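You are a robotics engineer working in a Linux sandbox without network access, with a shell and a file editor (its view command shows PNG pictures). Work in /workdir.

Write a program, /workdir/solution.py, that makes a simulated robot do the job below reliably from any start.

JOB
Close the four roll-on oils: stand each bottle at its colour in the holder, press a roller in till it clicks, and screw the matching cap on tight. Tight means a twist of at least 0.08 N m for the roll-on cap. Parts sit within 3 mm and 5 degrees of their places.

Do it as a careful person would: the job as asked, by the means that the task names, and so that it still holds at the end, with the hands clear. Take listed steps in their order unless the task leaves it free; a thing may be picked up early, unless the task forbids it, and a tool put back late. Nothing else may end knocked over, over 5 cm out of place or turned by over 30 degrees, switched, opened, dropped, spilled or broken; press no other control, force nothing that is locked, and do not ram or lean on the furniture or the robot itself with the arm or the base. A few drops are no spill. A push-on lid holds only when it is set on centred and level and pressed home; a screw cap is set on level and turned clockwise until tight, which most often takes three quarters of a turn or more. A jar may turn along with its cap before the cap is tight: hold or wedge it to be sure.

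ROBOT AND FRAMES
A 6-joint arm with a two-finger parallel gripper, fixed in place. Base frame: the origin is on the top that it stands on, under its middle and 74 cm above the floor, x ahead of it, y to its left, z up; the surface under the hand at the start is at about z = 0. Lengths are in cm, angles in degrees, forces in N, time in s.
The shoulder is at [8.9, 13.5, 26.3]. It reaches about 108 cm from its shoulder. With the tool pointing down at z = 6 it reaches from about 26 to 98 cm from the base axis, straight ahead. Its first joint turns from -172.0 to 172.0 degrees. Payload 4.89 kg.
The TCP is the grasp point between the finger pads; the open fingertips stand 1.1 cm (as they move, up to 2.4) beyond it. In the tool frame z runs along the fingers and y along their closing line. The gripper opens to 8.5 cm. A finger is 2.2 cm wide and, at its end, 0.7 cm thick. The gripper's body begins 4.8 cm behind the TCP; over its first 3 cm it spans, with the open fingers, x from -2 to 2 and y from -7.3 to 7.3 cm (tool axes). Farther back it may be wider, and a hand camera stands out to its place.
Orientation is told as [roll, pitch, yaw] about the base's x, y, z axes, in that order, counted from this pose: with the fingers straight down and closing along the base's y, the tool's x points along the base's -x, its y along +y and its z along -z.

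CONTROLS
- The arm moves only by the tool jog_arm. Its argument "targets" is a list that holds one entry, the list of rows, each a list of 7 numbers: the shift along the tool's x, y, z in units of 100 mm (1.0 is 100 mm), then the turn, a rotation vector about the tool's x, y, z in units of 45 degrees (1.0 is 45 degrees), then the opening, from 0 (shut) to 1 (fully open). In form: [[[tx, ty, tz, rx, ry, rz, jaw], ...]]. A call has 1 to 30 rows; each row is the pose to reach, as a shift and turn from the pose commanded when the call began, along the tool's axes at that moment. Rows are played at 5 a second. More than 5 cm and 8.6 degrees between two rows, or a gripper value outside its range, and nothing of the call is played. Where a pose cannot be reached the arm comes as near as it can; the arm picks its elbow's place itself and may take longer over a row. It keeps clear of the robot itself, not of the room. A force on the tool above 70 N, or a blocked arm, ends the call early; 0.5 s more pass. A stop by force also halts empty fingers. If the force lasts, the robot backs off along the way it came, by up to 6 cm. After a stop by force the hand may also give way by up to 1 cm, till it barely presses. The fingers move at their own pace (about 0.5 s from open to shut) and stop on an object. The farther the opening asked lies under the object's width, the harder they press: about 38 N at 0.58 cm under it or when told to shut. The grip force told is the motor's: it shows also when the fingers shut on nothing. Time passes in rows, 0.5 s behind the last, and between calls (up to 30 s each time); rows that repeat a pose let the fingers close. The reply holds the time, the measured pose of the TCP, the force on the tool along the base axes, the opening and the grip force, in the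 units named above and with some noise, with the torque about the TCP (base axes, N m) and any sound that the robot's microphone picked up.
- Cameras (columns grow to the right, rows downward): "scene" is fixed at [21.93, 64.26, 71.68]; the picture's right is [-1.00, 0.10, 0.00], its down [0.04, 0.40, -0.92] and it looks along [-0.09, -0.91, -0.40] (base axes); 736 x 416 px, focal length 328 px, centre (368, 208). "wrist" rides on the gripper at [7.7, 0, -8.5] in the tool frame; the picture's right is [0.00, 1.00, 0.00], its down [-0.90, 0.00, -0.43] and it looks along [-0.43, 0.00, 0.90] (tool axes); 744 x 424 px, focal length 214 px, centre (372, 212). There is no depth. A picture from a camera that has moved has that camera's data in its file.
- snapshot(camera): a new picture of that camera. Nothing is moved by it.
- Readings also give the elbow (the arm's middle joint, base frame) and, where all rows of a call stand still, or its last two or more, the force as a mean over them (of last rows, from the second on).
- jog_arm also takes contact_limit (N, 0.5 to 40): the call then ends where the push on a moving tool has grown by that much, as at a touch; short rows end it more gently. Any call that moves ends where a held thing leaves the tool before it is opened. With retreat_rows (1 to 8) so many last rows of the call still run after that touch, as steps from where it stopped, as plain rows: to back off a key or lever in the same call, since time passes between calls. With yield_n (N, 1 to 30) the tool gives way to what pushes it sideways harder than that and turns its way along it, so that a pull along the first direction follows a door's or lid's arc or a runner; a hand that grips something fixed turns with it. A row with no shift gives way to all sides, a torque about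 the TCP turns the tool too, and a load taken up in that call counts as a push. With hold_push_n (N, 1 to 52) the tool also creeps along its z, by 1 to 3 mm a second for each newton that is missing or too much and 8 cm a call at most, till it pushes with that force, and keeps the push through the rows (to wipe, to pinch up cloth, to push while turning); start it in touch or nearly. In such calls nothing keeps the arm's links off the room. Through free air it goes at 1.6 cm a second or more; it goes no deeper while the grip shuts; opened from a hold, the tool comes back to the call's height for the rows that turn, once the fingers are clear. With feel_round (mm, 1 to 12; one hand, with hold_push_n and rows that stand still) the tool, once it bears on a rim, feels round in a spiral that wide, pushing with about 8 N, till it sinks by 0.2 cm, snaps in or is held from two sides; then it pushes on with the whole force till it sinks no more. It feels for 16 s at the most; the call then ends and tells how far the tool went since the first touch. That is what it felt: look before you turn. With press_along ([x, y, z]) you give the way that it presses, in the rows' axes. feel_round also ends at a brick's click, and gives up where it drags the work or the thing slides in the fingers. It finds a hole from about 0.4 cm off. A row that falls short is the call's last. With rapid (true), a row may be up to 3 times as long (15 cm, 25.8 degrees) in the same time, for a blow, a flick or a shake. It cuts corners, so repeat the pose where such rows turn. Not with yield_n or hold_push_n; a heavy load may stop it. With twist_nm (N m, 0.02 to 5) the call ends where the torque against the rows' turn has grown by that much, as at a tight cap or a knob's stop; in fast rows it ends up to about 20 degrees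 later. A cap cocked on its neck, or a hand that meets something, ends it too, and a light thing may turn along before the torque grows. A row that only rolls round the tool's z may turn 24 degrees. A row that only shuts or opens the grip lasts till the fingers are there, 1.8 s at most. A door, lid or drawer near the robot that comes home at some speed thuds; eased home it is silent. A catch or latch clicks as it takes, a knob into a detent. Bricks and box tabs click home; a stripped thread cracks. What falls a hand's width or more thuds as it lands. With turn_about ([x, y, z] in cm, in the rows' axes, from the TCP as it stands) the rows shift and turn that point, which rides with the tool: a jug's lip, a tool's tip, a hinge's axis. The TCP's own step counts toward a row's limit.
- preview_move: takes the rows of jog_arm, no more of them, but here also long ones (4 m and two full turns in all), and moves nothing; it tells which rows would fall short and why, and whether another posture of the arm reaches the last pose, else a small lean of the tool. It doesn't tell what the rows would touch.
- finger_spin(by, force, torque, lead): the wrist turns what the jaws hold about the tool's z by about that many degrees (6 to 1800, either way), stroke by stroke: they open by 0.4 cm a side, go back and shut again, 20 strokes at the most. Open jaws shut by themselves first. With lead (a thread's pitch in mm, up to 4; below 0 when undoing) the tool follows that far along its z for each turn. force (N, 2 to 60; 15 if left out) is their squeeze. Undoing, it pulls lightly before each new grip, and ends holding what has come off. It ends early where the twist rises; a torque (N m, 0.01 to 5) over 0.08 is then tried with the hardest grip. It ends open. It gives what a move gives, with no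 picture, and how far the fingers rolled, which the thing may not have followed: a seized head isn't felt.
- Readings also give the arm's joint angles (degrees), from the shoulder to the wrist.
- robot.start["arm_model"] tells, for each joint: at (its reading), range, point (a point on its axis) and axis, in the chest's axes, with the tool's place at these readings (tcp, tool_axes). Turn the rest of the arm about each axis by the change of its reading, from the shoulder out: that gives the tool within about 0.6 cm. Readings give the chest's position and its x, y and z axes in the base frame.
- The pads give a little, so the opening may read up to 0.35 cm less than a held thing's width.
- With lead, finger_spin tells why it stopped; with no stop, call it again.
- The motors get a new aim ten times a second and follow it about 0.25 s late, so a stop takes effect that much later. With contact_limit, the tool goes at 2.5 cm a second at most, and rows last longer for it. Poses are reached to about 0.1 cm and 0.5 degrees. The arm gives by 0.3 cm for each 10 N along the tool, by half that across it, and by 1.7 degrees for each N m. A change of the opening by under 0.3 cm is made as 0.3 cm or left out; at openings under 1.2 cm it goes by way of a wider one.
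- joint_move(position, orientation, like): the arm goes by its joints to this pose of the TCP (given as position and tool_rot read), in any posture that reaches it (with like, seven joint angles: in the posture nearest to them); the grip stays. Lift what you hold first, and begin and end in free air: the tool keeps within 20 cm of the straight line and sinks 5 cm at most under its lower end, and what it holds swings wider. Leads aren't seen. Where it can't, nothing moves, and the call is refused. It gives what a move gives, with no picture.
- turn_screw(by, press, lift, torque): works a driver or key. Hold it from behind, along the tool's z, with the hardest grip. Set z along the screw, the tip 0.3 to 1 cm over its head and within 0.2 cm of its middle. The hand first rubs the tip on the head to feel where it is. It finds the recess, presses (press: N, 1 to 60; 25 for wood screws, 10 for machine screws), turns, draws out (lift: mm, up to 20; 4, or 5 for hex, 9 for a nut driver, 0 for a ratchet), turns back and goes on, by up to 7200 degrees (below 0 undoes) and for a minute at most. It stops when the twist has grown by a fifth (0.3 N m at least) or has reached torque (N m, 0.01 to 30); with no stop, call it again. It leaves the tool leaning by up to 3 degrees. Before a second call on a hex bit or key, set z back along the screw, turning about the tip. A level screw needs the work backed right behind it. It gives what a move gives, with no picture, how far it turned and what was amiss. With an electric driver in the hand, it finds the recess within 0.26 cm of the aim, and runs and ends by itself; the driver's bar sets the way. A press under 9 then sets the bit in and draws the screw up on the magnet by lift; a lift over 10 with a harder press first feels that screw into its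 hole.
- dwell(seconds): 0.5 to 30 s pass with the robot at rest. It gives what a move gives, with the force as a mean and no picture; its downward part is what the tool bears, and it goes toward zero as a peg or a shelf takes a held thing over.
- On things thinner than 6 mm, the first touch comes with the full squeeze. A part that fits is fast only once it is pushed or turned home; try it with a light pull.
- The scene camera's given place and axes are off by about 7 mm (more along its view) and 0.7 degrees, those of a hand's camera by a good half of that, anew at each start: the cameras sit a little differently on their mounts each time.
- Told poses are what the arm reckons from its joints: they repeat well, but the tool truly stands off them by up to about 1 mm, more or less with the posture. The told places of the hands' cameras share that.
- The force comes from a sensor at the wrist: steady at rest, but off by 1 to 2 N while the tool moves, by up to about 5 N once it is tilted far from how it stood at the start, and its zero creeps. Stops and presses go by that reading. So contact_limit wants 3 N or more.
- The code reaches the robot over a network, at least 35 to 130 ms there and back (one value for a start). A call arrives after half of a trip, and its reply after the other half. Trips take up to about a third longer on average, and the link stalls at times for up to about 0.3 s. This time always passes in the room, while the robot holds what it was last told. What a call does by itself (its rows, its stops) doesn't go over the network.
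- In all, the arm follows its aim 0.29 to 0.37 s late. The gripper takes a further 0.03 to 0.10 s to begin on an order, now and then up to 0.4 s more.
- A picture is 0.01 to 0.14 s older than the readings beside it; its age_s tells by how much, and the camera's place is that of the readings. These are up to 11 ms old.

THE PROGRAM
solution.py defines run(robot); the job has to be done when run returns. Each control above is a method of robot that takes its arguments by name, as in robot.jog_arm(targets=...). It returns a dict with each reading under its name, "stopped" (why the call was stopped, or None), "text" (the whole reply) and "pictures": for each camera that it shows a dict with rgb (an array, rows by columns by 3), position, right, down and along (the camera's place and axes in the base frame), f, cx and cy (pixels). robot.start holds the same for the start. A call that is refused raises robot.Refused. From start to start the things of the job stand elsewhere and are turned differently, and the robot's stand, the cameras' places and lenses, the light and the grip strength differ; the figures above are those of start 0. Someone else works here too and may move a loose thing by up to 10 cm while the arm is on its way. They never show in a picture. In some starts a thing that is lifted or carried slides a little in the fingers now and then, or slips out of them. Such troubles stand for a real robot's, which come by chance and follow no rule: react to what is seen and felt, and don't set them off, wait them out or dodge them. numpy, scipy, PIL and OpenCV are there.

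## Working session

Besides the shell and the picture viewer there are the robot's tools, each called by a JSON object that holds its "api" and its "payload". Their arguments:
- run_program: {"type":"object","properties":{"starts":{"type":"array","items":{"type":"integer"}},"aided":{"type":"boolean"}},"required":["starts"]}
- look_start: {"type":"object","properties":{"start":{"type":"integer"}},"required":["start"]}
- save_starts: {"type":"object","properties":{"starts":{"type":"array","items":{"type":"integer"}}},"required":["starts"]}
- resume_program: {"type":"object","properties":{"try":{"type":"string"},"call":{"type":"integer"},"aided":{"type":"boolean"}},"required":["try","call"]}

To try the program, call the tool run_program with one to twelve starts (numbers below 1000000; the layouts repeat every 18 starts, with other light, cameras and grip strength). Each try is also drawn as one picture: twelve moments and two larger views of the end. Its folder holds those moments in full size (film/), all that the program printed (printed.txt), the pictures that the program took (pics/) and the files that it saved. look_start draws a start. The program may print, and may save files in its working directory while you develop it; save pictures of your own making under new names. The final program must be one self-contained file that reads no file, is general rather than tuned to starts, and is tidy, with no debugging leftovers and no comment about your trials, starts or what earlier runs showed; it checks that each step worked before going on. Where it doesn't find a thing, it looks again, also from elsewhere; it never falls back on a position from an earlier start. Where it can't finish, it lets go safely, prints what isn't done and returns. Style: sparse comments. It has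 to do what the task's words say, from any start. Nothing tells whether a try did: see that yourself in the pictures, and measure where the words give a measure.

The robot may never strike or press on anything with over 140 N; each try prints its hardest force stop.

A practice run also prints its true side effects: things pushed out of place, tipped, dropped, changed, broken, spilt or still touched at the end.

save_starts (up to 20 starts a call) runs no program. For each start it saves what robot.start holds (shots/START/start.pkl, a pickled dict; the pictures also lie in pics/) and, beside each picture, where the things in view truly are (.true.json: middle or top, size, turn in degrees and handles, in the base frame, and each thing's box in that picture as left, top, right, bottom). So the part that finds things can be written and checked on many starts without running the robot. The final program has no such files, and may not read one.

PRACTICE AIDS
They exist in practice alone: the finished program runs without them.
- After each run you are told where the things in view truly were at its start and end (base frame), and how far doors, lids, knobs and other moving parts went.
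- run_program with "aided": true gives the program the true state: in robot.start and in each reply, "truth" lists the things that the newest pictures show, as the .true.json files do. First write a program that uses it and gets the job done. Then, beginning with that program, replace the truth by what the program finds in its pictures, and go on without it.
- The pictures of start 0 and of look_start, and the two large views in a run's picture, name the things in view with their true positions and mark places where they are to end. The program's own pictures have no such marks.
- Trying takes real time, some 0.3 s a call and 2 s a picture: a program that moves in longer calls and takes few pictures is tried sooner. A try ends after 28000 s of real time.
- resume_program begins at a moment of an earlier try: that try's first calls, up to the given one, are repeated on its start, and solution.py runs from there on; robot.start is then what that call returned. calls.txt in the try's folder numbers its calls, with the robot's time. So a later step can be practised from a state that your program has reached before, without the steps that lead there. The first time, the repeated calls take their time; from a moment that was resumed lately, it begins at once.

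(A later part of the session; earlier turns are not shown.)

```bash
cd /workdir && cat src/d_parts.py src/e_bench.py
```

```text
# ---------------------------------------------------------------- the loose parts

def lathe(*profile):
    """Corners of a convex round piece from (radius, height) pairs."""
    angles = np.linspace(0, 2 * np.pi, 32, endpoint=False)
    return np.concatenate([np.column_stack([r * np.cos(angles), r * np.sin(angles), np.full(32, z)])
                           for r, z in profile])


def cuboid(half, low, high):
    return np.array(list(itertools.product((-half, half), (-half, half), (low, high))))


@dataclass(eq=False)
class Kind:
    """A part's shape about its middle; z runs from its foot to its head."""
    name: str
    length: float
    radius: float
    width: float       # where it is gripped
    neck: float        # how far its outline may slip lengthwise
    lying_height: float
    lying_tilt: float
    pieces: tuple


BOTTLE = Kind("bottle", 7.0, 1.2, 2.4, 1.5, 1.2, 90, (cuboid(1.2, -3.5, 2.0), lathe((0.8, 2.0), (0.8, 3.5))))
CAP = Kind("cap", 3.3, 1.2, 2.4, 0.0, 1.2, 90, (lathe((1.2, -1.65), (1.2, 1.55), (1.1, 1.65)),))
ROLLER = Kind("roller", 2.2, 0.8, 1.4, 0.23, 0.75, 97, (
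    lathe((0.44, -1.1), (0.6, -0.93), (0.6, -0.38)), lathe((0.78, -0.38), (0.78, -0.22)),
    lathe((0.7, -0.22), (0.7, 0.66), (0.5, 0.87))))


@dataclass(eq=False)
class Part:
    """`tilt` is 0 when it stands and 180 when upside down; lying, its head points along `yaw`."""
    kind: Kind
    colour: str
    centre: np.ndarray
    yaw: float = 0.0
    tilt: float = 0.0
    rating: float = 0.0
    laid: bool = False     # put there by the robot

    @property
    def axes(self):
        return turn([0, 0, self.yaw]) @ turn([0, self.tilt, 0])

    @property
    def lying(self):
        return 45 < self.tilt < 135

    @property
    def upright(self):
        return self.tilt <= 45

    @property
    def shade(self):
        return "pale" if self.kind is CAP and self.colour == "pink" else self.colour

    @property
    def half_height(self):
        return self.kind.lying_height if self.lying else self.kind.length / 2

    @property
    def foot(self):
        return self.place([0, 0, -self.kind.length / 2])

    def place(self, local):
        return np.asarray(local) @ self.axes.T + self.centre

    def flipped(self):
        return replace(self, yaw=self.yaw + 180) if self.lying else replace(self, tilt=180 - self.tilt)

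    def __str__(self):
        return self.kind.name if self.kind is ROLLER else f"{self.colour} {self.kind.name}"


def outline(view, part, spacing=1.5):
    """The part's outline in the picture: its own points, their pixels and the outward normals."""
    hulls = []
    for piece in part.kind.pieces:
        pixels = view.project(part.place(piece))
        order = cv2.convexHull(pixels.astype(np.float32), returnPoints=False)[:, 0]
        corners = pixels[order]
        sides = np.roll(corners, -1, 0) - corners
        lengths = np.linalg.norm(sides, axis=1) + 1e-9
        normals = sides[:, ::-1] * [1, -1] / lengths[:, None]
        normals *= np.sign(np.sum(normals * (corners - corners.mean(0))))
        hulls.append((piece[order], corners, lengths, normals))
    found = []
    for index, (points, corners, lengths, normals) in enumerate(hulls):
        ends = np.cumsum(lengths)
        at = np.arange(0.01, ends[-1], max(spacing, ends[-1] / 150))
        side = np.searchsorted(ends, at)
        share = (1 - (ends[side] - at) / lengths[side])[:, None]
        own = points[side] * (1 - share) + points[(side + 1) % len(points)] * share
        pixels = view.project(part.place(own))
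        free = np.ones(len(own), bool)
        for other, (_, corners2, _, normals2) in enumerate(hulls):
            if other != index:
                free &= (pixels @ normals2.T - np.sum(corners2 * normals2, 1)).max(1) > 0.3
        found.append((own[free], pixels[free], normals[side][free]))
    return [np.concatenate(column) for column in zip(*found)]


def part_edges(view, part, reach):
    points, pixels, normals = outline(view, part)
    ok = view.shows(pixels, reach + 2)
    if ok.sum() < 5:
        return None
    offsets, falls = find_edges(view.map(part.shade), pixels[ok], normals[ok], reach)
    clear = falls > max(5.0, 0.25 * np.percentile(falls, 70))
    return points[ok][clear], (pixels[ok] + offsets[:, None] * normals[ok])[clear], normals[ok][clear]


def fit_part(views, part, free="xya", reaches=(5, 3, 2)):
    """Fits the outline to the pictures' edges. `free` names what may change: x, y, z, yaw (a), tilt (t)."""
    if not part.lying and part.kind in (CAP, ROLLER):
        free = free.replace("a", "")
    chosen = ["xyzat".index(k) for k in free]
    scale = np.array([1.0, 1.0, 1.0, 40.0, 40.0])

    def moved(change):
        full = np.zeros(5)
        full[chosen] = change
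        full *= scale
        return replace(part, centre=part.centre + full[:3], yaw=part.yaw + full[3], tilt=part.tilt + full[4])

    for reach in reaches:
        edges = [(view, e) for view in views if (e := part_edges(view, part, reach)) is not None]
        if sum(len(e[0]) for _, e in edges) < 12:
            break

        def misfit(change):
            trial = moved(change)
            return np.concatenate([np.sum((v.project(trial.place(p)) - q) * n, 1) for v, (p, q, n) in edges])

        errors = misfit(np.zeros(len(chosen)))
        slopes = np.column_stack([(misfit(1e-3 * e) - errors) / 1e-3 for e in np.eye(len(chosen))]
                                 + [np.ones(len(errors))])
        prior = np.diag([2.0] * len(chosen) + [0.1 * len(errors)])
        step = np.zeros(len(chosen) + 1)
        for softness in (reach, 0.5 * reach, 0.3 * reach, 0.2 * reach):
            weights = 1 / (1 + ((errors + slopes @ step) / softness) ** 2)
            step = -np.linalg.solve(slopes.T * weights @ slopes + prior, slopes.T @ (weights * errors))
        part = moved(step[:-1])
    return part


def rate_part(view, part):
    """The share of the part's outline that lies on an edge of its colour; None when out of sight."""
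    _, pixels, normals = outline(view, part)
    ok = view.shows(pixels, 4)
    if len(pixels) < 10 or ok.mean() < 0.6:
        return None
    pixels, normals = pixels[ok], normals[ok]
    image, within = view.map(part.shade), pixels - 2.5 * normals
    inside, outside = (np.median(sample(image, p)) for p in (within, pixels + 3.5 * normals))
    tints = {c: np.mean(sample(view.map(c), within)) for c in HUES}
    tint = max(tints, key=tints.get)
    if part.kind is ROLLER:
        if inside < 1.25 * outside or tints[tint] > 0.2 * inside:
            return 0.0
    elif tint != part.colour or tints[tint] < 6:
        return 0.0
    offsets, falls = find_edges(image, pixels, normals, 2.5)
    offsets -= np.clip(np.median(offsets), -0.5, 0.5)
    return float(np.mean((falls > max(0.2 * (inside - outside), 4.0)) * np.exp(-offsets ** 2 / 1.3)))


def rated(views, part):
    """The part with its rating over those pictures that have it in sight; near ones count most."""
    marks = [(r, np.linalg.norm(v.position - part.centre) ** -2) for v in views
             if (r := rate_part(v, part)) is not None]
    if not marks:
        return replace(part, rating=0.0)
    ratings, weights = np.array(marks).T
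    return replace(part, rating=0.3 * ratings.max() + 0.7 * np.average(ratings, weights=weights))


def hollowness(views, cap, end):
    """How much the cap's end (-1 foot, 1 head) looks like a hole within a rim: votes, above 0 if open."""
    angles = np.linspace(0, 2 * np.pi, 24, endpoint=False)
    ring = np.column_stack([np.cos(angles), np.sin(angles), 0 * angles])
    face = np.array([0, 0, end * CAP.length / 2])
    votes = 0.0
    for view in views:
        sight = view.position - cap.place(face)
        size = end * unit(sight) @ cap.axes[:, 2] * view.f / np.linalg.norm(sight)
        rings = view.project(cap.place(np.multiply.outer((1.02, 0.62, 0.25, 0.5, 0.7), ring) + face))
        if size > 2.8 and view.shows(rings).all() and (rate_part(view, cap) or 0) > 0.4:
            light = np.log(np.maximum(sample(view.map("white"), rings), 1.0))
            contrast = np.percentile(light[0] - light[1], 70)
            uneven = np.ptp(np.percentile(light[2:], [10, 90]))
            votes += np.clip((contrast + uneven - 0.62) / 0.15, -1, 1) * (size / 6) ** 2
    return votes


def silhouette(view, part, origin, shape, grow=0):
    mask = np.zeros(shape, np.uint8)
    for piece in part.kind.pieces:
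        hull = cv2.convexHull((view.project(part.place(piece)) - origin).astype(np.float32))
        corners = np.round(np.clip(hull, -2000, 2000) * 8).astype(np.int32)
        cv2.fillConvexPoly(mask, corners, 1, shift=3)
        if grow:
            cv2.polylines(mask, [corners], True, 1, 2 * grow + 1, shift=3)
    return mask


def guesses(view, kind, colour, patch, origin, level):
    """For each way that the kind can rest, the pose whose silhouette best matches the patch."""
    rows, columns = np.nonzero(patch)
    pixel = np.array([columns.mean(), rows.mean()]) + origin
    lying = (kind.lying_height, kind.lying_tilt, range(0, 180 if kind is CAP else 360, 20))
    standing = (kind.length / 2, 0, range(0, 90 if kind is BOTTLE else 1, 22))
    found = []
    for height, tilt, yaws in (standing, lying):
        centre = view.cast(pixel, height)
        if centre is None:
            continue
        centre = view.cast(pixel, height + level(centre))
        best = (0.5, None)
        for yaw in yaws:
            part = Part(kind, colour, centre, yaw, tilt)
            mask = silhouette(view, part, origin, patch.shape)
            if not 0.4 < mask.sum() / len(rows) < 2.5:
                break
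            overlap = (mask & patch).sum() / (mask | patch).sum()
            if overlap > best[0]:
                best = (overlap, part)
        if best[1] is not None:
            found.append(best[1])
    return found


def settle(views, part):
    """Fits the part to the pictures and finds out which way round it is."""
    part = rated(views, fit_part(views, part))
    if part.kind is CAP:
        return part.flipped() if hollowness(views, part, 1) - hollowness(views, part, -1) > 0.15 else part
    if part.kind is ROLLER and not part.lying:
        return part
    others = [replace(p, centre=p.centre + shift * part.kind.neck * heading(part.yaw))
              for p in (part, part.flipped()) for shift in ((0, 1, -1) if part.lying else (0,))]
    others = [rated(views, fit_part(views, p, reaches=(7, 5, 3, 2))) for p in others[1:]]
    return max(part, *others, key=lambda p: p.rating + 0.08 * p.upright)
# ---------------------------------------------------------------- the bench and what is in the way

CARD_HALF, CARD_HEIGHT, CARD_DEPTH = 21.0, 26.5, 19.3
CARD_SLOPE = np.radians(63)
BLOCK_HALF, BLOCK_TOP = 5.5, 1.8
POCKET_FLOOR = 0.6
STAND = (0.5, -6.3, 0.0, 15.0, 16.2, 11.0)   # the robot's own base plate: x, y, yaw, half sizes, top
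SURE = 0.55


def spot_card(views, holder):
    """The leaning instruction card behind the holder: the middle of its foot and its yaw, or None."""
    slope = np.array([0, -np.cos(CARD_SLOPE), np.sin(CARD_SLOPE)])
    pairs = [([x, 0, 0] + 0.9 * slope, [x, 0.9, 0]) for x in np.linspace(-19, 19, 14)]
    pairs += [([side * (CARD_HALF - 0.9), 0, 0] + up * slope, [side * (CARD_HALF + 0.9), 0, 0] + up * slope)
              for side in (-1, 1) for up in (1, 2, 3.5, 5, 8, 12)]
    pairs = np.array(pairs, float)
    grid = (np.arange(-20, 21, 1.5), np.arange(-30, -6, 1.0), np.arange(-20, 21, 2.5))
    for _ in range(2):
        poses = np.array(list(itertools.product(*grid)))
        turns = turn(poses[:, 2:] * UP)
        points = holder.place(np.einsum("nij,pkj->npki", turns, pairs) + (poses * [1, 1, 0])[:, None, None])
        total, count = np.zeros(points.shape[:2]), np.full(points.shape[:2], 0.3)
        for view in views:
            pixels = view.project(points)
            seen = view.shows(pixels).all(2)
            light = np.log(sample(view.map("white"), pixels) + 5)
            total += seen * np.clip((light[..., 0] - light[..., 1]) / 0.5, -1, 1)
            count += seen
        ratings = (total / count).mean(1)
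        best = poses[ratings >= ratings.max() - 0.01].mean(0)
        grid = [value + np.linspace(-1, 1, 9) * span for value, span in zip(best, (1.6, 1.2, 2.5))]
    if ratings.max() < 0.35:
        return None
    return holder.place([best[0], best[1], 0]), holder.yaw + best[2]


def spot_block(views):
    """The blue block as an obstacle, or None."""
    best = (0.6, None)
    for view in views:
        contours, _ = cv2.findContours(view.mask("blue"), cv2.RETR_EXTERNAL, cv2.CHAIN_APPROX_NONE)
        for contour in (c[::3, 0] for c in contours if len(c) > 100):
            points = [view.cast(pixel, BLOCK_TOP) for pixel in contour]
            if any(p is None for p in points):
                continue
            points = np.array(points, np.float32)[:, :2].copy()
            (x, y), sides, yaw = cv2.minAreaRect(points)
            rating = cv2.contourArea(points) / (2 * BLOCK_HALF) ** 2
            rating = min(rating, 1.0) - 0.1 * np.abs(np.subtract(sides, 2 * BLOCK_HALF)).sum()
            if rating > best[0]:
                best = (rating, (x, y, yaw, sides[0] / 2, sides[1] / 2, BLOCK_TOP))
    return best[1]


def inside_box(point, box, margin=0.0):
    local = (at_height(point, 0) - at_height(box, 0)) @ turn([0, 0, box[2]])
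    return abs(local[0]) < box[3] + margin and abs(local[1]) < box[4] + margin


class Bench:
    """What is known of the table: the fixed things, the loose parts, and how far each oil has come."""

    def __init__(self, holder, start):
        self.holder = holder
        self.card = None
        self.block = None
        self.parts = []
        self.last_seen = None
        self.trodden = [np.zeros(3), np.array(start, float)]   # places known to be on the table
        self.done = {BOTTLE: set(), ROLLER: set(), CAP: set()}

    def seated(self, colour):
        centre = at_height(self.holder.pocket(colour), POCKET_FLOOR + BOTTLE.length / 2)
        return Part(BOTTLE, colour, centre, self.holder.yaw)

    def level(self, point):
        """The height of the surface at this place."""
        if self.holder.covers(point):
            return HOLDER_TOP
        return BLOCK_TOP if self.block and inside_box(point, self.block) else 0.0

    def on_table(self, point, margin):
        corners = np.array(self.trodden, np.float32)[:, :2].copy()
        return cv2.pointPolygonTest(cv2.convexHull(corners), (float(point[0]), float(point[1])), True) > margin

    def find(self, kind, colour=None):
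        return [p for p in self.parts if p.kind is kind and (kind is ROLLER or colour in (None, p.colour))]

    def missing(self):
        """Kind and colour of each loose part whose place isn't known."""
        wanted = [(kind, c) for kind in (BOTTLE, CAP) for c in COLOURS
                  if c not in self.done[kind] and not self.find(kind, c)]
        return wanted + [(ROLLER, "white")] * (len(COLOURS) - len(self.done[ROLLER]) - len(self.find(ROLLER)))

    def tallest_loose(self):
        """How high a loose part may stand, wherever it is."""
        return BOTTLE.length if len(self.done[BOTTLE]) < len(COLOURS) else CAP.length

    def forget(self, part):
        self.parts = [p for p in self.parts if p is not part]

    def lose(self, part):
        """Forgets the part, to look for it again from where it was."""
        self.forget(part)
        self.last_seen = part.centre

    def remember(self, part):
        same = self.find(part.kind, part.colour)
        if part.kind is ROLLER:
            same = [p for p in same if apart(p.centre, part.centre) < 1.3]
        self.parts = [p for p in self.parts if p not in same] + [part]
        return part

    def card_gap(self, points):
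        local = (points - self.card[0]) @ turn([0, 0, self.card[1]])
        face = local[..., 1] * np.sin(CARD_SLOPE) + local[..., 2] * np.cos(CARD_SLOPE)
        outside = np.stack([np.abs(local[..., 0]) - CARD_HALF,
                            np.max([face, -local[..., 1] - CARD_DEPTH, local[..., 2] - CARD_HEIGHT], 0)])
        return np.linalg.norm(np.maximum(outside, 0), axis=0) + np.minimum(outside.max(0), 0)

    def boxes(self, ignore=None):
        holder = self.holder
        found = [STAND, (holder.x, holder.y, holder.yaw, *HOLDER_HALF, HOLDER_TOP),
                 (holder.x, holder.y, holder.yaw, HOLDER_HALF[0] + 2.2, 1.2, 0.7)]
        found += [self.block] if self.block else []
        for part in self.parts + [self.seated(c) for c in self.done[BOTTLE]]:
            if part is ignore:
                continue
            (x, y, z), radius, half = part.centre, part.kind.radius, part.kind.length / 2
            if part.lying:
                found.append((x, y, part.yaw, half, radius, z + radius))
            elif part.kind is not BOTTLE:
                found.append((x, y, part.yaw, radius, radius, z + half))
            else:
                neck = (1.2, 2.0) if part.colour in self.done[CAP] else (0.8, 1.6 * (part.colour in self.done[ROLLER]))
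                found += [(x, y, part.yaw, radius, radius, z + 2.0), (x, y, part.yaw, neck[0], neck[0], z + half + neck[1])]
        return np.array(found, float)

    def clearance(self, spheres, boxes):
        """The least gap between spheres (x, y, z, radius) and the things on the table."""
        dx, dy = spheres[:, :1] - boxes[:, 0], spheres[:, 1:2] - boxes[:, 1]
        cos, sin = np.cos(np.radians(boxes[:, 2])), np.sin(np.radians(boxes[:, 2]))
        outside = np.stack([np.abs(dx * cos + dy * sin) - boxes[:, 3], np.abs(dy * cos - dx * sin) - boxes[:, 4],
                            spheres[:, 2:3] - boxes[:, 5]])
        gaps = (np.linalg.norm(np.maximum(outside, 0), axis=0) + np.minimum(outside.max(0), 0)).min(1)
        if self.card:
            gaps = np.minimum(gaps, self.card_gap(spheres[:, :3]) - 0.3)
        return float((gaps - spheres[:, 3]).min())

    def backdrop(self, view):
        """Mask of the holder, of what stands in it, and of the card."""
        shape = view.rgb.shape[:2]
        mask = np.zeros(shape, np.uint8)
        for colour in self.done[BOTTLE]:
            bottle = self.seated(colour)
            for rise in (0.0, 2.0):
                mask |= silhouette(view, replace(bottle, centre=bottle.centre + rise * UP), 0, shape, 3)
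        faces = [self.holder.place(rectangle(s, LABEL_OFF, 2.3, 1.15, HOLDER_TOP)[0]) for s in SLOTS]
        faces.append(self.holder.place(rectangle(0, 0, HOLDER_HALF[0] + 2.4, 1.4, 0.4)[0]))
        if self.card:
            slope = np.array([0, -np.cos(CARD_SLOPE), np.sin(CARD_SLOPE)])
            sheet = np.array([[x, 0, 0] + up * slope for x in np.linspace(-21, 21, 22) for up in np.arange(0.5, 30)])
            faces.append(sheet @ turn([0, 0, self.card[1]]).T + self.card[0])
        for face in faces:
            face = face[(face - view.position) @ view.axes[:, 2] > 2]
            if len(face) > 2:
                cv2.fillConvexPoly(mask, cv2.convexHull(np.round(view.project(face)).astype(np.int32)), 1)
        return mask

    def patches(self, view, explained):
        """Coloured or bright patches that nothing known accounts for: colour, mask and the mask's origin."""
        grey = cv2.GaussianBlur(view.map("white"), (0, 0), 0.8)
        masks = [(c, view.mask(c)) for c in COLOURS]
        masks += [("white", (grey > least).astype(np.uint8)) for least in (205, 135, 170, 100, 240, 70)]
        for colour, mask in masks:
            _, labels, stats, middles = cv2.connectedComponentsWithStats(mask)
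            for index in np.nonzero((stats[1:, 4] > 40) & (stats[1:, 4] < 15000))[0] + 1:
                left, top, width, height, count = stats[index]
                point = view.cast(middles[index], 1.0)
                if point is None or apart(point, view.position) > 1.3 * view.position[2]:
                    continue
                patch = labels[top:top + height, left:left + width] == index
                if explained[top:top + height, left:left + width][patch].mean() < 0.5 and view.shows(middles[index], 5):
                    yield colour, np.pad(patch, 12).astype(np.uint8), np.array([left - 12, top - 12])

    def scan(self, views):
        """Finds the parts in the pictures that aren't where they were thought to be."""
        sure = [p for p in self.parts if rated(views, p).rating > 0.4]
        for view in views:
            explained = self.backdrop(view)
            for part in sure:
                explained |= silhouette(view, part, 0, explained.shape, 3)
            for colour, patch, origin in self.patches(view, explained):
                kinds = [(ROLLER, colour), (CAP, "pink")] if colour == "white" else [(BOTTLE, colour), (CAP, colour)]
                options = [guess for kind, shade in kinds if shade not in self.done[kind]
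                           for guess in guesses(view, kind, shade, patch, origin, self.level)]
                options = [rated([view], fit_part([view], guess)) for guess in options]
                options = [settle(views, p) for p in options if p.rating > SURE]
                part = max(options, key=lambda p: p.rating, default=None)
                if part is None or part.rating < SURE:
                    continue
                rivals = [p for p in sure if p.kind is part.kind is not ROLLER and p.colour == part.colour]
                if all(rated(views, p).rating < part.rating for p in rivals):
                    sure = [p for p in sure if p not in rivals] + [self.remember(part)]
                    explained |= silhouette(view, part, 0, explained.shape, 3)
```

```bash
cd /workdir && cat src/m_arm.py src/n_hand.py
```

```text
# ---------------------------------------------------------------- the arm

FULL_GAP = 8.5
CAMERA_OUT = 7.7
UPPER_ARM, FOREARM = 42.5, 39.2
WRIST_BACK, WRIST_LINK, FOREARM_ASIDE = 24.2, 10.0, 12.7
MAST, MAST_RADIUS = (-12.0, -14.0), 13.0   # the forearm keeps this far from the robot's mast


def tip_reach(gap):
    """How far the fingertips stand beyond the TCP at this opening."""
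    return np.sqrt(5.75 ** 2 - (3.7 - (FULL_GAP - gap) / 2) ** 2) - 3.3


def tip_corners(position, axes, gap):
    corners = [(x, side * gap / 2, tip_reach(gap)) for x in (-1.1, 1.1) for side in (-1, 1)]
    return np.array(corners) @ axes.T + position


@lru_cache(maxsize=None)
def hand_spheres(gap):
    """Spheres (x, y, z, radius) in the tool frame that cover the gripper and its camera."""
    tip, half = tip_reach(gap), gap / 2
    finger = [(x, half + 0.35, tip - back, 0.4 + 0.07 * back) for x in (-0.7, 0.7) for back in (0.4, 1.2, 2.1, 3.0)]
    finger += [(x, half + 0.85 + 1.2 * s, tip - 0.95 - 3.4 * s, 0.48 + 0.4 * s)
               for x in (-0.3, 0.3) for s in (0, 0.2, 0.45, 0.7)]
    finger += [(x, half + 1.0, tip - 4.2, 1.0) for x in (-0.9, 0.9)]
    finger += [(0, y, z, 1.0) for y, z in np.linspace((half + 2.3, tip - 5.0), (6.2, tip - 9.4), 5)]
    finger += [(x, y, z, 0.9) for x in (-1.1, 1.1) for y, z in np.linspace((half + 0.75, tip - 5.3), (1.6, -7.3), 3)]
    finger += [(-4.6, 1.3, z, 1.3) for z in (-8.5, -11.0)]
    body = [(0, 0, -10.5, 4.2), (0, 0, -14.5, 4.2), (0, 0, -19.0, 4.5), (7.6, 0, -9.2, 2.9), (4.5, 0, -10.5, 2.0)]
    return np.array(finger + [(x, -y, z, r) for x, y, z, r in finger] + body)


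class Trouble(Exception):
    """A step did not go as planned; the job goes on from a fresh look."""


class Hopeless(Trouble):
    """Trying again at once would not help."""


class NoWay(Trouble):
    """The arm can't get to a pose, and has not set out."""


class Arm:
    """Moves the tool through poses (x, y, z, yaw, lean)."""

    def __init__(self, robot):
        self.robot = robot
        self.mount = np.zeros(6)
        self.jaw = FULL_GAP
        model = {k: np.array(v, float) for k, v in robot.start["arm_model"].items()}
        self.shoulder = np.array(robot.start["chest position"], float) + model["point"][0]
        self.offset = abs((model["tcp"] - model["point"][0]) @ model["axis"][1])
        self.clicks = []   # where the tool was when something snapped home
        self.note(robot.start)
        self.camera = (robot.start["pictures"]["wrist"]["position"] - self.position) @ self.axes

    def note(self, reply):
        self.reply = reply
        self.position = np.array(reply["position"], float)
        self.axes = Rotation.from_euler("xyz", reply["tool_rot"], degrees=True).as_matrix() @ TOOL_DOWN
        self.gap = float(reply["finger_gap"])
        if any(word in str(reply.get("heard")) for word in ("snap", "click")):
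            self.clicks.append(self.position)
        unturned = reply["joint angles"][0] - reply["joint angles"][6]
        self.yaw = unturned + wrap(bearing(self.axes[:, 1]) - 90 - unturned)
        self.lean = float(np.degrees(np.arctan2(-self.axes[:, 2] @ heading(self.yaw), -self.axes[2, 2])))
        return reply

    def swing(self, p):
        """The first joint's angle with the wrist over p: the yaw of an unturned wrist."""
        reach = max(apart(p, self.shoulder), self.offset + 1)
        return bearing(np.asarray(p)[:2] - self.shoulder[:2]) - np.degrees(np.arcsin(self.offset / reach))

    def wrist(self, pose):
        """The wrist's middle, the first joint's angle, the wrist link's direction and the last joint's angle."""
        axes = tool(*pose[3:])
        middle = pose[:3] - WRIST_BACK * axes[:, 2]
        swing = self.swing(middle)
        link = unit(np.cross(heading(swing + 90), axes[:, 2]))
        return middle, swing, link, bearing([link @ axes[:, 0], -link @ axes[:, 1]])

    def unwound(self, pose):
        """The same pose, its yaw counted as the last joint gets there."""
        _, swing, _, roll = self.wrist(pose)
        return np.array([*pose[:3], swing - roll + wrap(pose[3] - swing + roll), pose[4]])

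    def posture(self, pose):
        """Points along the wrist and the forearm, and whether the arm can take this pose."""
        middle, swing, link, roll = self.wrist(pose)
        corner = middle + WRIST_LINK * link
        end = corner - FOREARM_ASIDE * heading(swing + 90)
        out, up = (end - self.shoulder) @ heading(swing), end[2] - self.shoulder[2]
        span = np.hypot(out, up)
        bend = (UPPER_ARM ** 2 + span ** 2 - FOREARM ** 2) / (2 * UPPER_ARM * span)
        rise = np.arctan2(up, out) + np.arccos(min(bend, 1.0))
        elbow = self.shoulder + UPPER_ARM * (np.cos(rise) * heading(swing) + np.sin(rise) * UP)
        links = np.concatenate([np.linspace(middle, corner, 3), np.linspace(corner, end, 3)[1:],
                                np.linspace(end, elbow, 7)[1:]])
        free = np.linalg.norm(links[:, :2] - MAST, axis=1).min() > MAST_RADIUS
        return links, free and abs(roll) < 170 and out > 9 and 15.3 < span < UPPER_ARM + FOREARM - 0.7

    def pose(self, position=None):
        return np.array([*(self.position if position is None else position), self.yaw, self.lean])

    def row(self, pose):
        shift = self.axes.T @ (pose[:3] - self.position) / 10
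        rotation = Rotation.from_matrix(self.axes.T @ tool(*pose[3:])).as_rotvec(degrees=True) / 45
        return [float(v) for v in (*shift, *rotation, np.clip(self.jaw / FULL_GAP, 0, 1))]

    def jog(self, rows, **options):
        reply = self.note(self.robot.jog_arm(targets=[rows], **options))
        return reply["stopped"] or ("out of reach" if "out of reach" in reply["text"] else None)

    def steps(self, poses, length, angle):
        """The way to each of the poses in turn, cut into steps."""
        legs = []
        for first, last in zip([self.pose(), *poses], poses):
            change = last - first
            count = int(np.ceil(max(np.linalg.norm(change[:3]) / length, np.hypot(*change[3:]) / angle, 1)))
            legs.append(list(np.linspace(first, last, count + 1)[1:]))
        return legs

    def can_follow(self, poses):
        rows = np.array([self.row(pose) for leg in self.steps(poses, 12.0, 40.0) for pose in leg][:30])
        for before, row in zip(rows, rows[1:]):
            if np.linalg.norm(row[3:6] - before[3:6]) > 4:   # the turn goes on past a half turn
                row[3:6] -= 8 * unit(row[3:6])
        return "fall short" not in self.robot.preview_move(targets=[rows.tolist()])["text"]

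    def follow(self, poses, step=4.0, **options):
        """Goes through the poses, pausing at each; returns why it stopped early, or None."""
        path = [pose for leg in self.steps(poses, step, 7.0) for pose in leg + 2 * leg[-1:]][:-1]
        while path:
            count = len(path) if len(path) <= 30 else 20
            if stopped := self.jog([self.row(p) for p in path[:count]], **options):
                return stopped
            path = path[count:]
        return None

    def stay(self, rows, jaw=None, **options):
        """Rows that stand still: to work the fingers or to press."""
        self.jaw = self.jaw if jaw is None else jaw
        return self.jog([[0.0] * 6 + [float(np.clip(self.jaw / FULL_GAP, 0, 1))]] * rows, **options)

    def spin(self, by, lead, **options):
        """Turns what is between the fingers along its thread; gives how far, and why it stopped."""
        reply = self.note(self.robot.finger_spin(by=by, force=15, lead=float(np.sign(by) * lead), **options))
        return abs(float(reply["fingers rolled"])), reply["stopped"] or ""

    def view(self, reply):
        """The hand camera's picture, placed by the tool's own reading so that both share their error."""
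        picture = dict(reply["pictures"]["wrist"], position=self.position + self.axes @ self.camera)
        return View(picture, self.mount, tip_corners(self.position, self.axes, self.gap))

    def look(self):
        return self.view(self.robot.snapshot(camera="wrist"))


# ---------------------------------------------------------------- looking, picking and putting

TIP = 2.4                                          # fingertips beyond the TCP, nearly shut
TIP_HEIGHT = {BOTTLE: 3.2, CAP: 1.3, ROLLER: 1.0}  # on a standing part
TIPPING_LEAN = {BOTTLE: 50, CAP: 55, ROLLER: 60}
PLAY = 1.4                                         # how much wider than a part the fingers open
SAG = 2.0                                          # how far a held part may slide down unnoticed


def raised(pose, by):
    return pose + [0, 0, by, 0, 0]


@dataclass
class Grip:
    """A way to take a part: the tool's yaw against the part's, and the fingertips `ahead` of its middle."""
    turned: float = 0.0
    lean: float = 0.0
    play: float = PLAY
    ahead: float = 0.0

    def span(self, part):
        askew = np.radians(self.turned if part.lying else 0.0)
        return float(2 * part.kind.radius * abs(np.cos(askew)) + part.kind.length * abs(np.sin(askew)))

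    def gap(self, part):
        return self.span(part) + self.play

    def pose(self, part):
        yaw, slant = part.yaw + self.turned, abs(np.sin(np.radians(self.lean)))
        height = 0.2 + 1.1 * slant if part.lying else TIP_HEIGHT[part.kind] + 0.5 * slant
        tips = part.centre + (height - part.half_height) * UP + self.ahead * heading(yaw)
        return np.array([*(tips - TIP * tool(yaw, self.lean)[:, 2]), yaw, self.lean])


def tipping_grip(part):
    """The leaning grip from which a part is turned a quarter toward upright, and its tilt after that."""
    if not part.lying:
        return Grip(lean=50), 90.0
    lean = TIPPING_LEAN[part.kind]
    return Grip(lean=lean, ahead=max(0.4 + 1.1 * np.cos(np.radians(lean)) - part.kind.length / 2, -0.6)), 0.0


def in_hand(part, pose):
    """The part as the fingers centre and square it, told from the tool."""
    centre = (part.centre - pose[:3]) @ tool(*pose[3:]) * [1, 0, 1]
    yaw = 90.0 * round(wrap(part.yaw - pose[3]) / 90) if part.lying else 0.0
    return replace(part, centre=centre, yaw=yaw, tilt=part.tilt - pose[4])


def carrying_pose(load, part):
    """The pose that brings the load to where the part is."""
    yaw, lean = part.yaw - load.yaw, part.tilt - load.tilt
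    return np.array([*(part.centre - tool(yaw, lean) @ load.centre), yaw, lean])


def resting(part, place, yaw, tilt, level=0.0):
    part = replace(part, yaw=yaw, tilt=tilt)
    return replace(part, centre=at_height(place, level + part.half_height))


class Hand:
    """Looks, picks and puts, keeping clear of what is on the bench."""

    def __init__(self, arm, bench):
        self.arm = arm
        self.bench = bench
        self.load = None
        self.barred = []   # poses that the arm could not get to

    def carried(self):
        arm, load = self.arm, self.load
        return replace(load, centre=arm.position + arm.axes @ load.centre,
                       yaw=load.yaw + arm.yaw, tilt=load.tilt + arm.lean)

    def clearance(self, pose, gap, boxes, load=None, floor=None):
        """How near the arm and its load come to anything at this pose; above a floor, the load may sag."""
        axes, hand = tool(*pose[3:]), hand_spheres(round(gap, 1))
        groups = [(hand[:, :3] @ axes.T + pose[:3], hand[:, 3]), (self.arm.posture(pose)[0], 5.5)]
        if load:
            reach = load.kind.length / 2 - load.kind.radius
            along = turn([0, 0, load.yaw + pose[3]]) @ turn([0, load.tilt + pose[4], 0]) @ UP
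            middles = pose[:3] + axes @ load.centre + np.linspace(-reach, reach, 4)[:, None] * along
            groups.append((middles - (floor is not None) * SAG * UP, 1.3 * load.kind.radius))
        spheres = np.concatenate([np.column_stack([p, np.broadcast_to(r, len(p))]) for p, r in groups])
        least = self.bench.clearance(spheres, boxes)
        return least if floor is None else min(least, np.min(spheres[:, 2] - spheres[:, 3]) - floor)

    def room(self, pose, gap, boxes, load=None, floor=None):
        """The clearance at this pose, or -inf if it is out of reach."""
        barred = any(np.linalg.norm(pose[:3] - p[:3]) < 2.5 and abs(wrap(pose[3] - p[3])) + abs(pose[4] - p[4]) < 14
                     for p in self.barred)
        return -np.inf if barred or not self.arm.posture(pose)[1] else self.clearance(pose, gap, boxes, load, floor)

    def shaft_room(self, pose, gap, boxes, load=None):
        """The clearance all the way down to this pose."""
        if (least := self.room(pose, gap, boxes, load)) < 0:
            return least
        return min(least, *(self.room(raised(pose, by), gap, boxes, load) for by in (1.5, 4, 8)))

    def move(self, *poses, **options):
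        stopped = self.arm.follow(poses, **options)
        self.check_grip()
        if stopped or np.linalg.norm(self.arm.position - poses[-1][:3]) > 0.6:
            raise Trouble(f"the arm did not get there ({stopped or 'it fell short'})")

    def lower(self, pose, limit=4.0, step=0.4):
        """Goes down to the pose; tells whether it touched something on the way."""
        stopped = self.arm.follow([pose], step=step, contact_limit=limit)
        self.check_grip()
        return bool(stopped)

    def check_grip(self):
        if self.load and self.arm.gap < self.load.kind.width - 0.5:
            part, self.load = self.carried(), None
            self.bench.last_seen = part.centre
            raise Trouble(f"the {part} slipped out of the fingers")

    def crossing(self, goal, gap, bulge):
        """The lowest clear way across to above the goal, bent outward by `bulge`; None if there is none."""
        arm, boxes, floor = self.arm, self.bench.boxes(), self.bench.tallest_loose()
        start = arm.pose()
        count = int((apart(start, goal) + 2 * bulge) / 5 + np.hypot(*(goal - start)[3:]) / 16) + 2
        for height in np.arange(min(start[2], goal[2]), 40, 1.0):
            first, last = (raised(p, max(height - p[2], 0)) for p in (start, goal))
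            middle = (first + last) / 2
            middle[:2] += bulge * unit(middle[:2] - arm.shoulder[:2])
            line = [*np.linspace(first, middle, count), *np.linspace(last, middle, count)]
            if all(self.clearance(p, gap, boxes, self.load, floor) > 0.9 for p in line):
                return [first, middle, last] if bulge else [first, last]
        return None

    def go(self, pose, jaw=None, lowest=0.0):
        """Rises, crosses and comes down to the pose, if it can go on from there to `lowest` under it."""
        arm, goal = self.arm, self.arm.unwound(pose)
        for bulge in (0, 8, 16):
            way = self.crossing(goal, max(arm.gap, jaw or 0.0), bulge)
            if way and arm.can_follow(way + [raised(goal, -lowest)]):
                break
        else:
            self.barred += [goal, raised(goal, -lowest)]
            raise NoWay("no clear way for the arm")
        if way[0][2] > arm.position[2] + 0.2:
            self.move(way[0], step=2.5)
        arm.jaw = arm.jaw if jaw is None else jaw
        self.move(*way[1:])
        if way[-1][2] > goal[2] + 0.1:
            self.move(goal, step=0.5 if self.load else 1.0, contact_limit=8.0)

    def look_at(self, point, height, turns=(0, 40, -40, 90, -90)):
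        """A picture of this place from about this height, or None if the camera can't get there."""
        boxes = self.bench.boxes()
        for rise, turned, ahead in itertools.product((0, 4, 9, 15), turns, (3.0, 8.0, 14.0)):
            yaw = self.arm.swing(point) + turned
            pose = np.array([*at_height(point + (CAMERA_OUT - ahead) * heading(yaw), height + rise), yaw, 0.0])
            if self.room(pose, FULL_GAP, boxes) > 2.5:
                with suppress(NoWay):
                    self.go(pose, FULL_GAP)
                    return self.arm.look()
        return None

    def best_grip(self, part, plumb=False):
        """The best way to take the part from above, and its rating; (None, -inf) if there is no room."""
        if part.lying:
            turns = [(side + askew, cost + abs(askew) / 60) for askew in (0, 15, -15, 30, -30)
                     for side, cost in ((0, 0.0), (180, 0.1), (90, 0.7), (-90, 0.7))]
        elif part.kind is BOTTLE:
            turns = [(t, 0.0) for t in (0, 90, 180, 270)]
        else:
            turns = [(self.arm.swing(part.centre) - part.yaw + t, 0.0) for t in range(-150, 151, 30)]
        boxes, best = self.bench.boxes(part), (None, -np.inf)
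        leans, shifts = ((0,), (0,)) if plumb else ((0, 15, -15, 30, -30), (0, 1, -1))
        for shift, lean, play, (turned, cost) in itertools.product(shifts, leans, (PLAY, 0.7), turns):
            roomy = part.kind is BOTTLE and part.lying and abs(wrap(turned, 180)) < 45
            grip = Grip(turned, lean, play, shift * (1.7 if roomy else 0.55))
            pose, gap = grip.pose(part), grip.gap(part)
            cost += abs(lean) / 60 + 0.7 * (PLAY - play) + 0.35 * abs(shift)
            cost += abs(wrap(pose[3] - self.arm.swing(pose))) / 1500
            if gap <= FULL_GAP and 1.0 - cost > best[1] and (room := self.shaft_room(pose, gap, boxes)) > 0.1:
                best = max(best, (grip, min(room, 1.0) - cost), key=lambda b: b[1])
        return best

    def hover(self, part, grip):
        """Takes the open fingers over the part and looks; gives the part as it lies now, or None if it has gone."""
        bench = self.bench
        pose, gap, boxes = grip.pose(part), grip.gap(part), bench.boxes()
        rise = next((by for by in np.arange(2.0, 12.0, 0.5)
                     if self.clearance(raised(pose, by), gap, boxes, floor=bench.tallest_loose()) > 0.9), 12.0)
        self.go(raised(pose, rise), gap, rise)
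        view = self.arm.look()
        bench.lose(part)
        seen = settle([view], fit_part([view], part, reaches=(9, 6)))
        if seen.rating > SURE:
            bench.remember(seen)
        bench.scan([view])
        return seen if seen in bench.parts else None

    def pick(self, part, grip):
        """Takes the part; False if a close look shows that it has to be taken another way."""
        arm = self.arm
        try:
            seen = self.hover(part, grip)
        except NoWay:
            return False
        if seen is None or seen.upright != part.upright:
            return False
        if abs(wrap(seen.yaw - part.yaw)) > 90 and abs(grip.lean) < 45:
            grip = replace(grip, turned=grip.turned + 180)
        pose = arm.unwound(grip.pose(seen))
        if abs(pose[3] - arm.yaw) > 20 or self.shaft_room(pose, grip.gap(seen), self.bench.boxes(seen)) < 0.05:
            return False
        above = np.array([*pose[:2], arm.position[2], *pose[3:]])
        self.move(above)
        if self.lower(pose, limit=6.0, step=0.5) and arm.position[2] > pose[2] + 0.3:
            self.barred.append(pose)
            raise Trouble(f"the hand met something on its way down to the {seen}")
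        self.close_on(seen, grip)
        self.bench.forget(seen)
        self.move(above, step=1.5)
        return True

    def close_on(self, part, grip):
        arm = self.arm
        arm.stay(4, jaw=part.kind.width - 1.0)
        if not part.kind.width - 0.35 < (gap := arm.gap) < grip.span(part) + 0.25:
            arm.stay(2, jaw=grip.gap(part))
            raise Trouble(f"the fingers shut to {gap:.1f} cm instead of on the {part}")
        self.load = in_hand(part, arm.pose())

    def release(self):
        """Opens the fingers and lifts them off the part."""
        arm, part = self.arm, self.carried()
        self.load = None
        arm.stay(3, jaw=arm.gap + PLAY)
        tips = arm.position[2] + TIP * arm.axes[2, 2] - 1.1 * abs(arm.axes[2, 0])
        self.move(raised(arm.pose(), part.centre[2] + part.half_height + 1.2 - tips), step=1.5)

    def put(self, part):
        """Sets the load down on the table, as this part."""
        pose = carrying_pose(self.load, part)
        self.go(raised(pose, SAG + 0.5), lowest=SAG + 0.5)
        self.lower(raised(self.arm.unwound(pose), -0.12), limit=3.0, step=0.3)
        self.bench.remember(replace(part, laid=True))
        self.release()

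    def let_go(self):
        """Sets the load down wherever the hand is."""
        self.bench.last_seen = self.carried().centre
        self.load = None
        self.lower(self.arm.pose(at_height(self.arm.position, TIP + 0.3)), limit=3.0)
        self.arm.stay(3, jaw=self.arm.gap + PLAY)
        self.arm.follow([raised(self.arm.pose(), 8.0)], step=1.5)

    def tipping_room(self, part, boxes):
        """The clearance for tipping the part up where it lies."""
        grip, tilt = tipping_grip(part)
        pose, gap = grip.pose(part), grip.gap(part)
        if (room := self.shaft_room(pose, gap, boxes)) < 0:
            return room
        load = in_hand(part, pose)
        after = carrying_pose(load, resting(part, part.centre, part.yaw, tilt))
        return min(room, self.shaft_room(after, gap, boxes, load))

    def free_spot(self, tilt):
        """The load as it would rest with this tilt in a place where it is easy to take up again."""
        arm, bench, load = self.arm, self.bench, self.load
        boxes, best = bench.boxes(), (0.3, None)
        grid = [bench.holder.place([x, y, 0]) for x in np.arange(-45, 46, 3.0) for y in np.arange(-12, 40, 3.0)]
        grid = [p for p in grid if bench.on_table(p, 1.5) and bench.clearance(np.array([[*p, 3.5]]), boxes) > 0]
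        options = [(apart(p, arm.position) / 40 + abs(turned) / 60 + max(abs(apart(p, arm.shoulder) - 52) - 8, 0) / 10,
                    p, arm.swing(p) + turned) for p in grid for turned in (0, 25, -25, 50, -50)]
        for _, place, yaw in sorted(options, key=lambda option: option[0]):
            part = resting(load, place, yaw, tilt)
            room = np.inf if part.upright else self.tipping_room(part, boxes)
            if room > best[0]:
                room = min(room, self.shaft_room(carrying_pose(load, part), arm.gap + PLAY, boxes, load))
            best = max(best, (room, part), key=lambda b: b[0])
            if room > 2.0:
                break
        if best[1] is None:
            raise Trouble(f"no free place for the {load}")
        return best[1]
```

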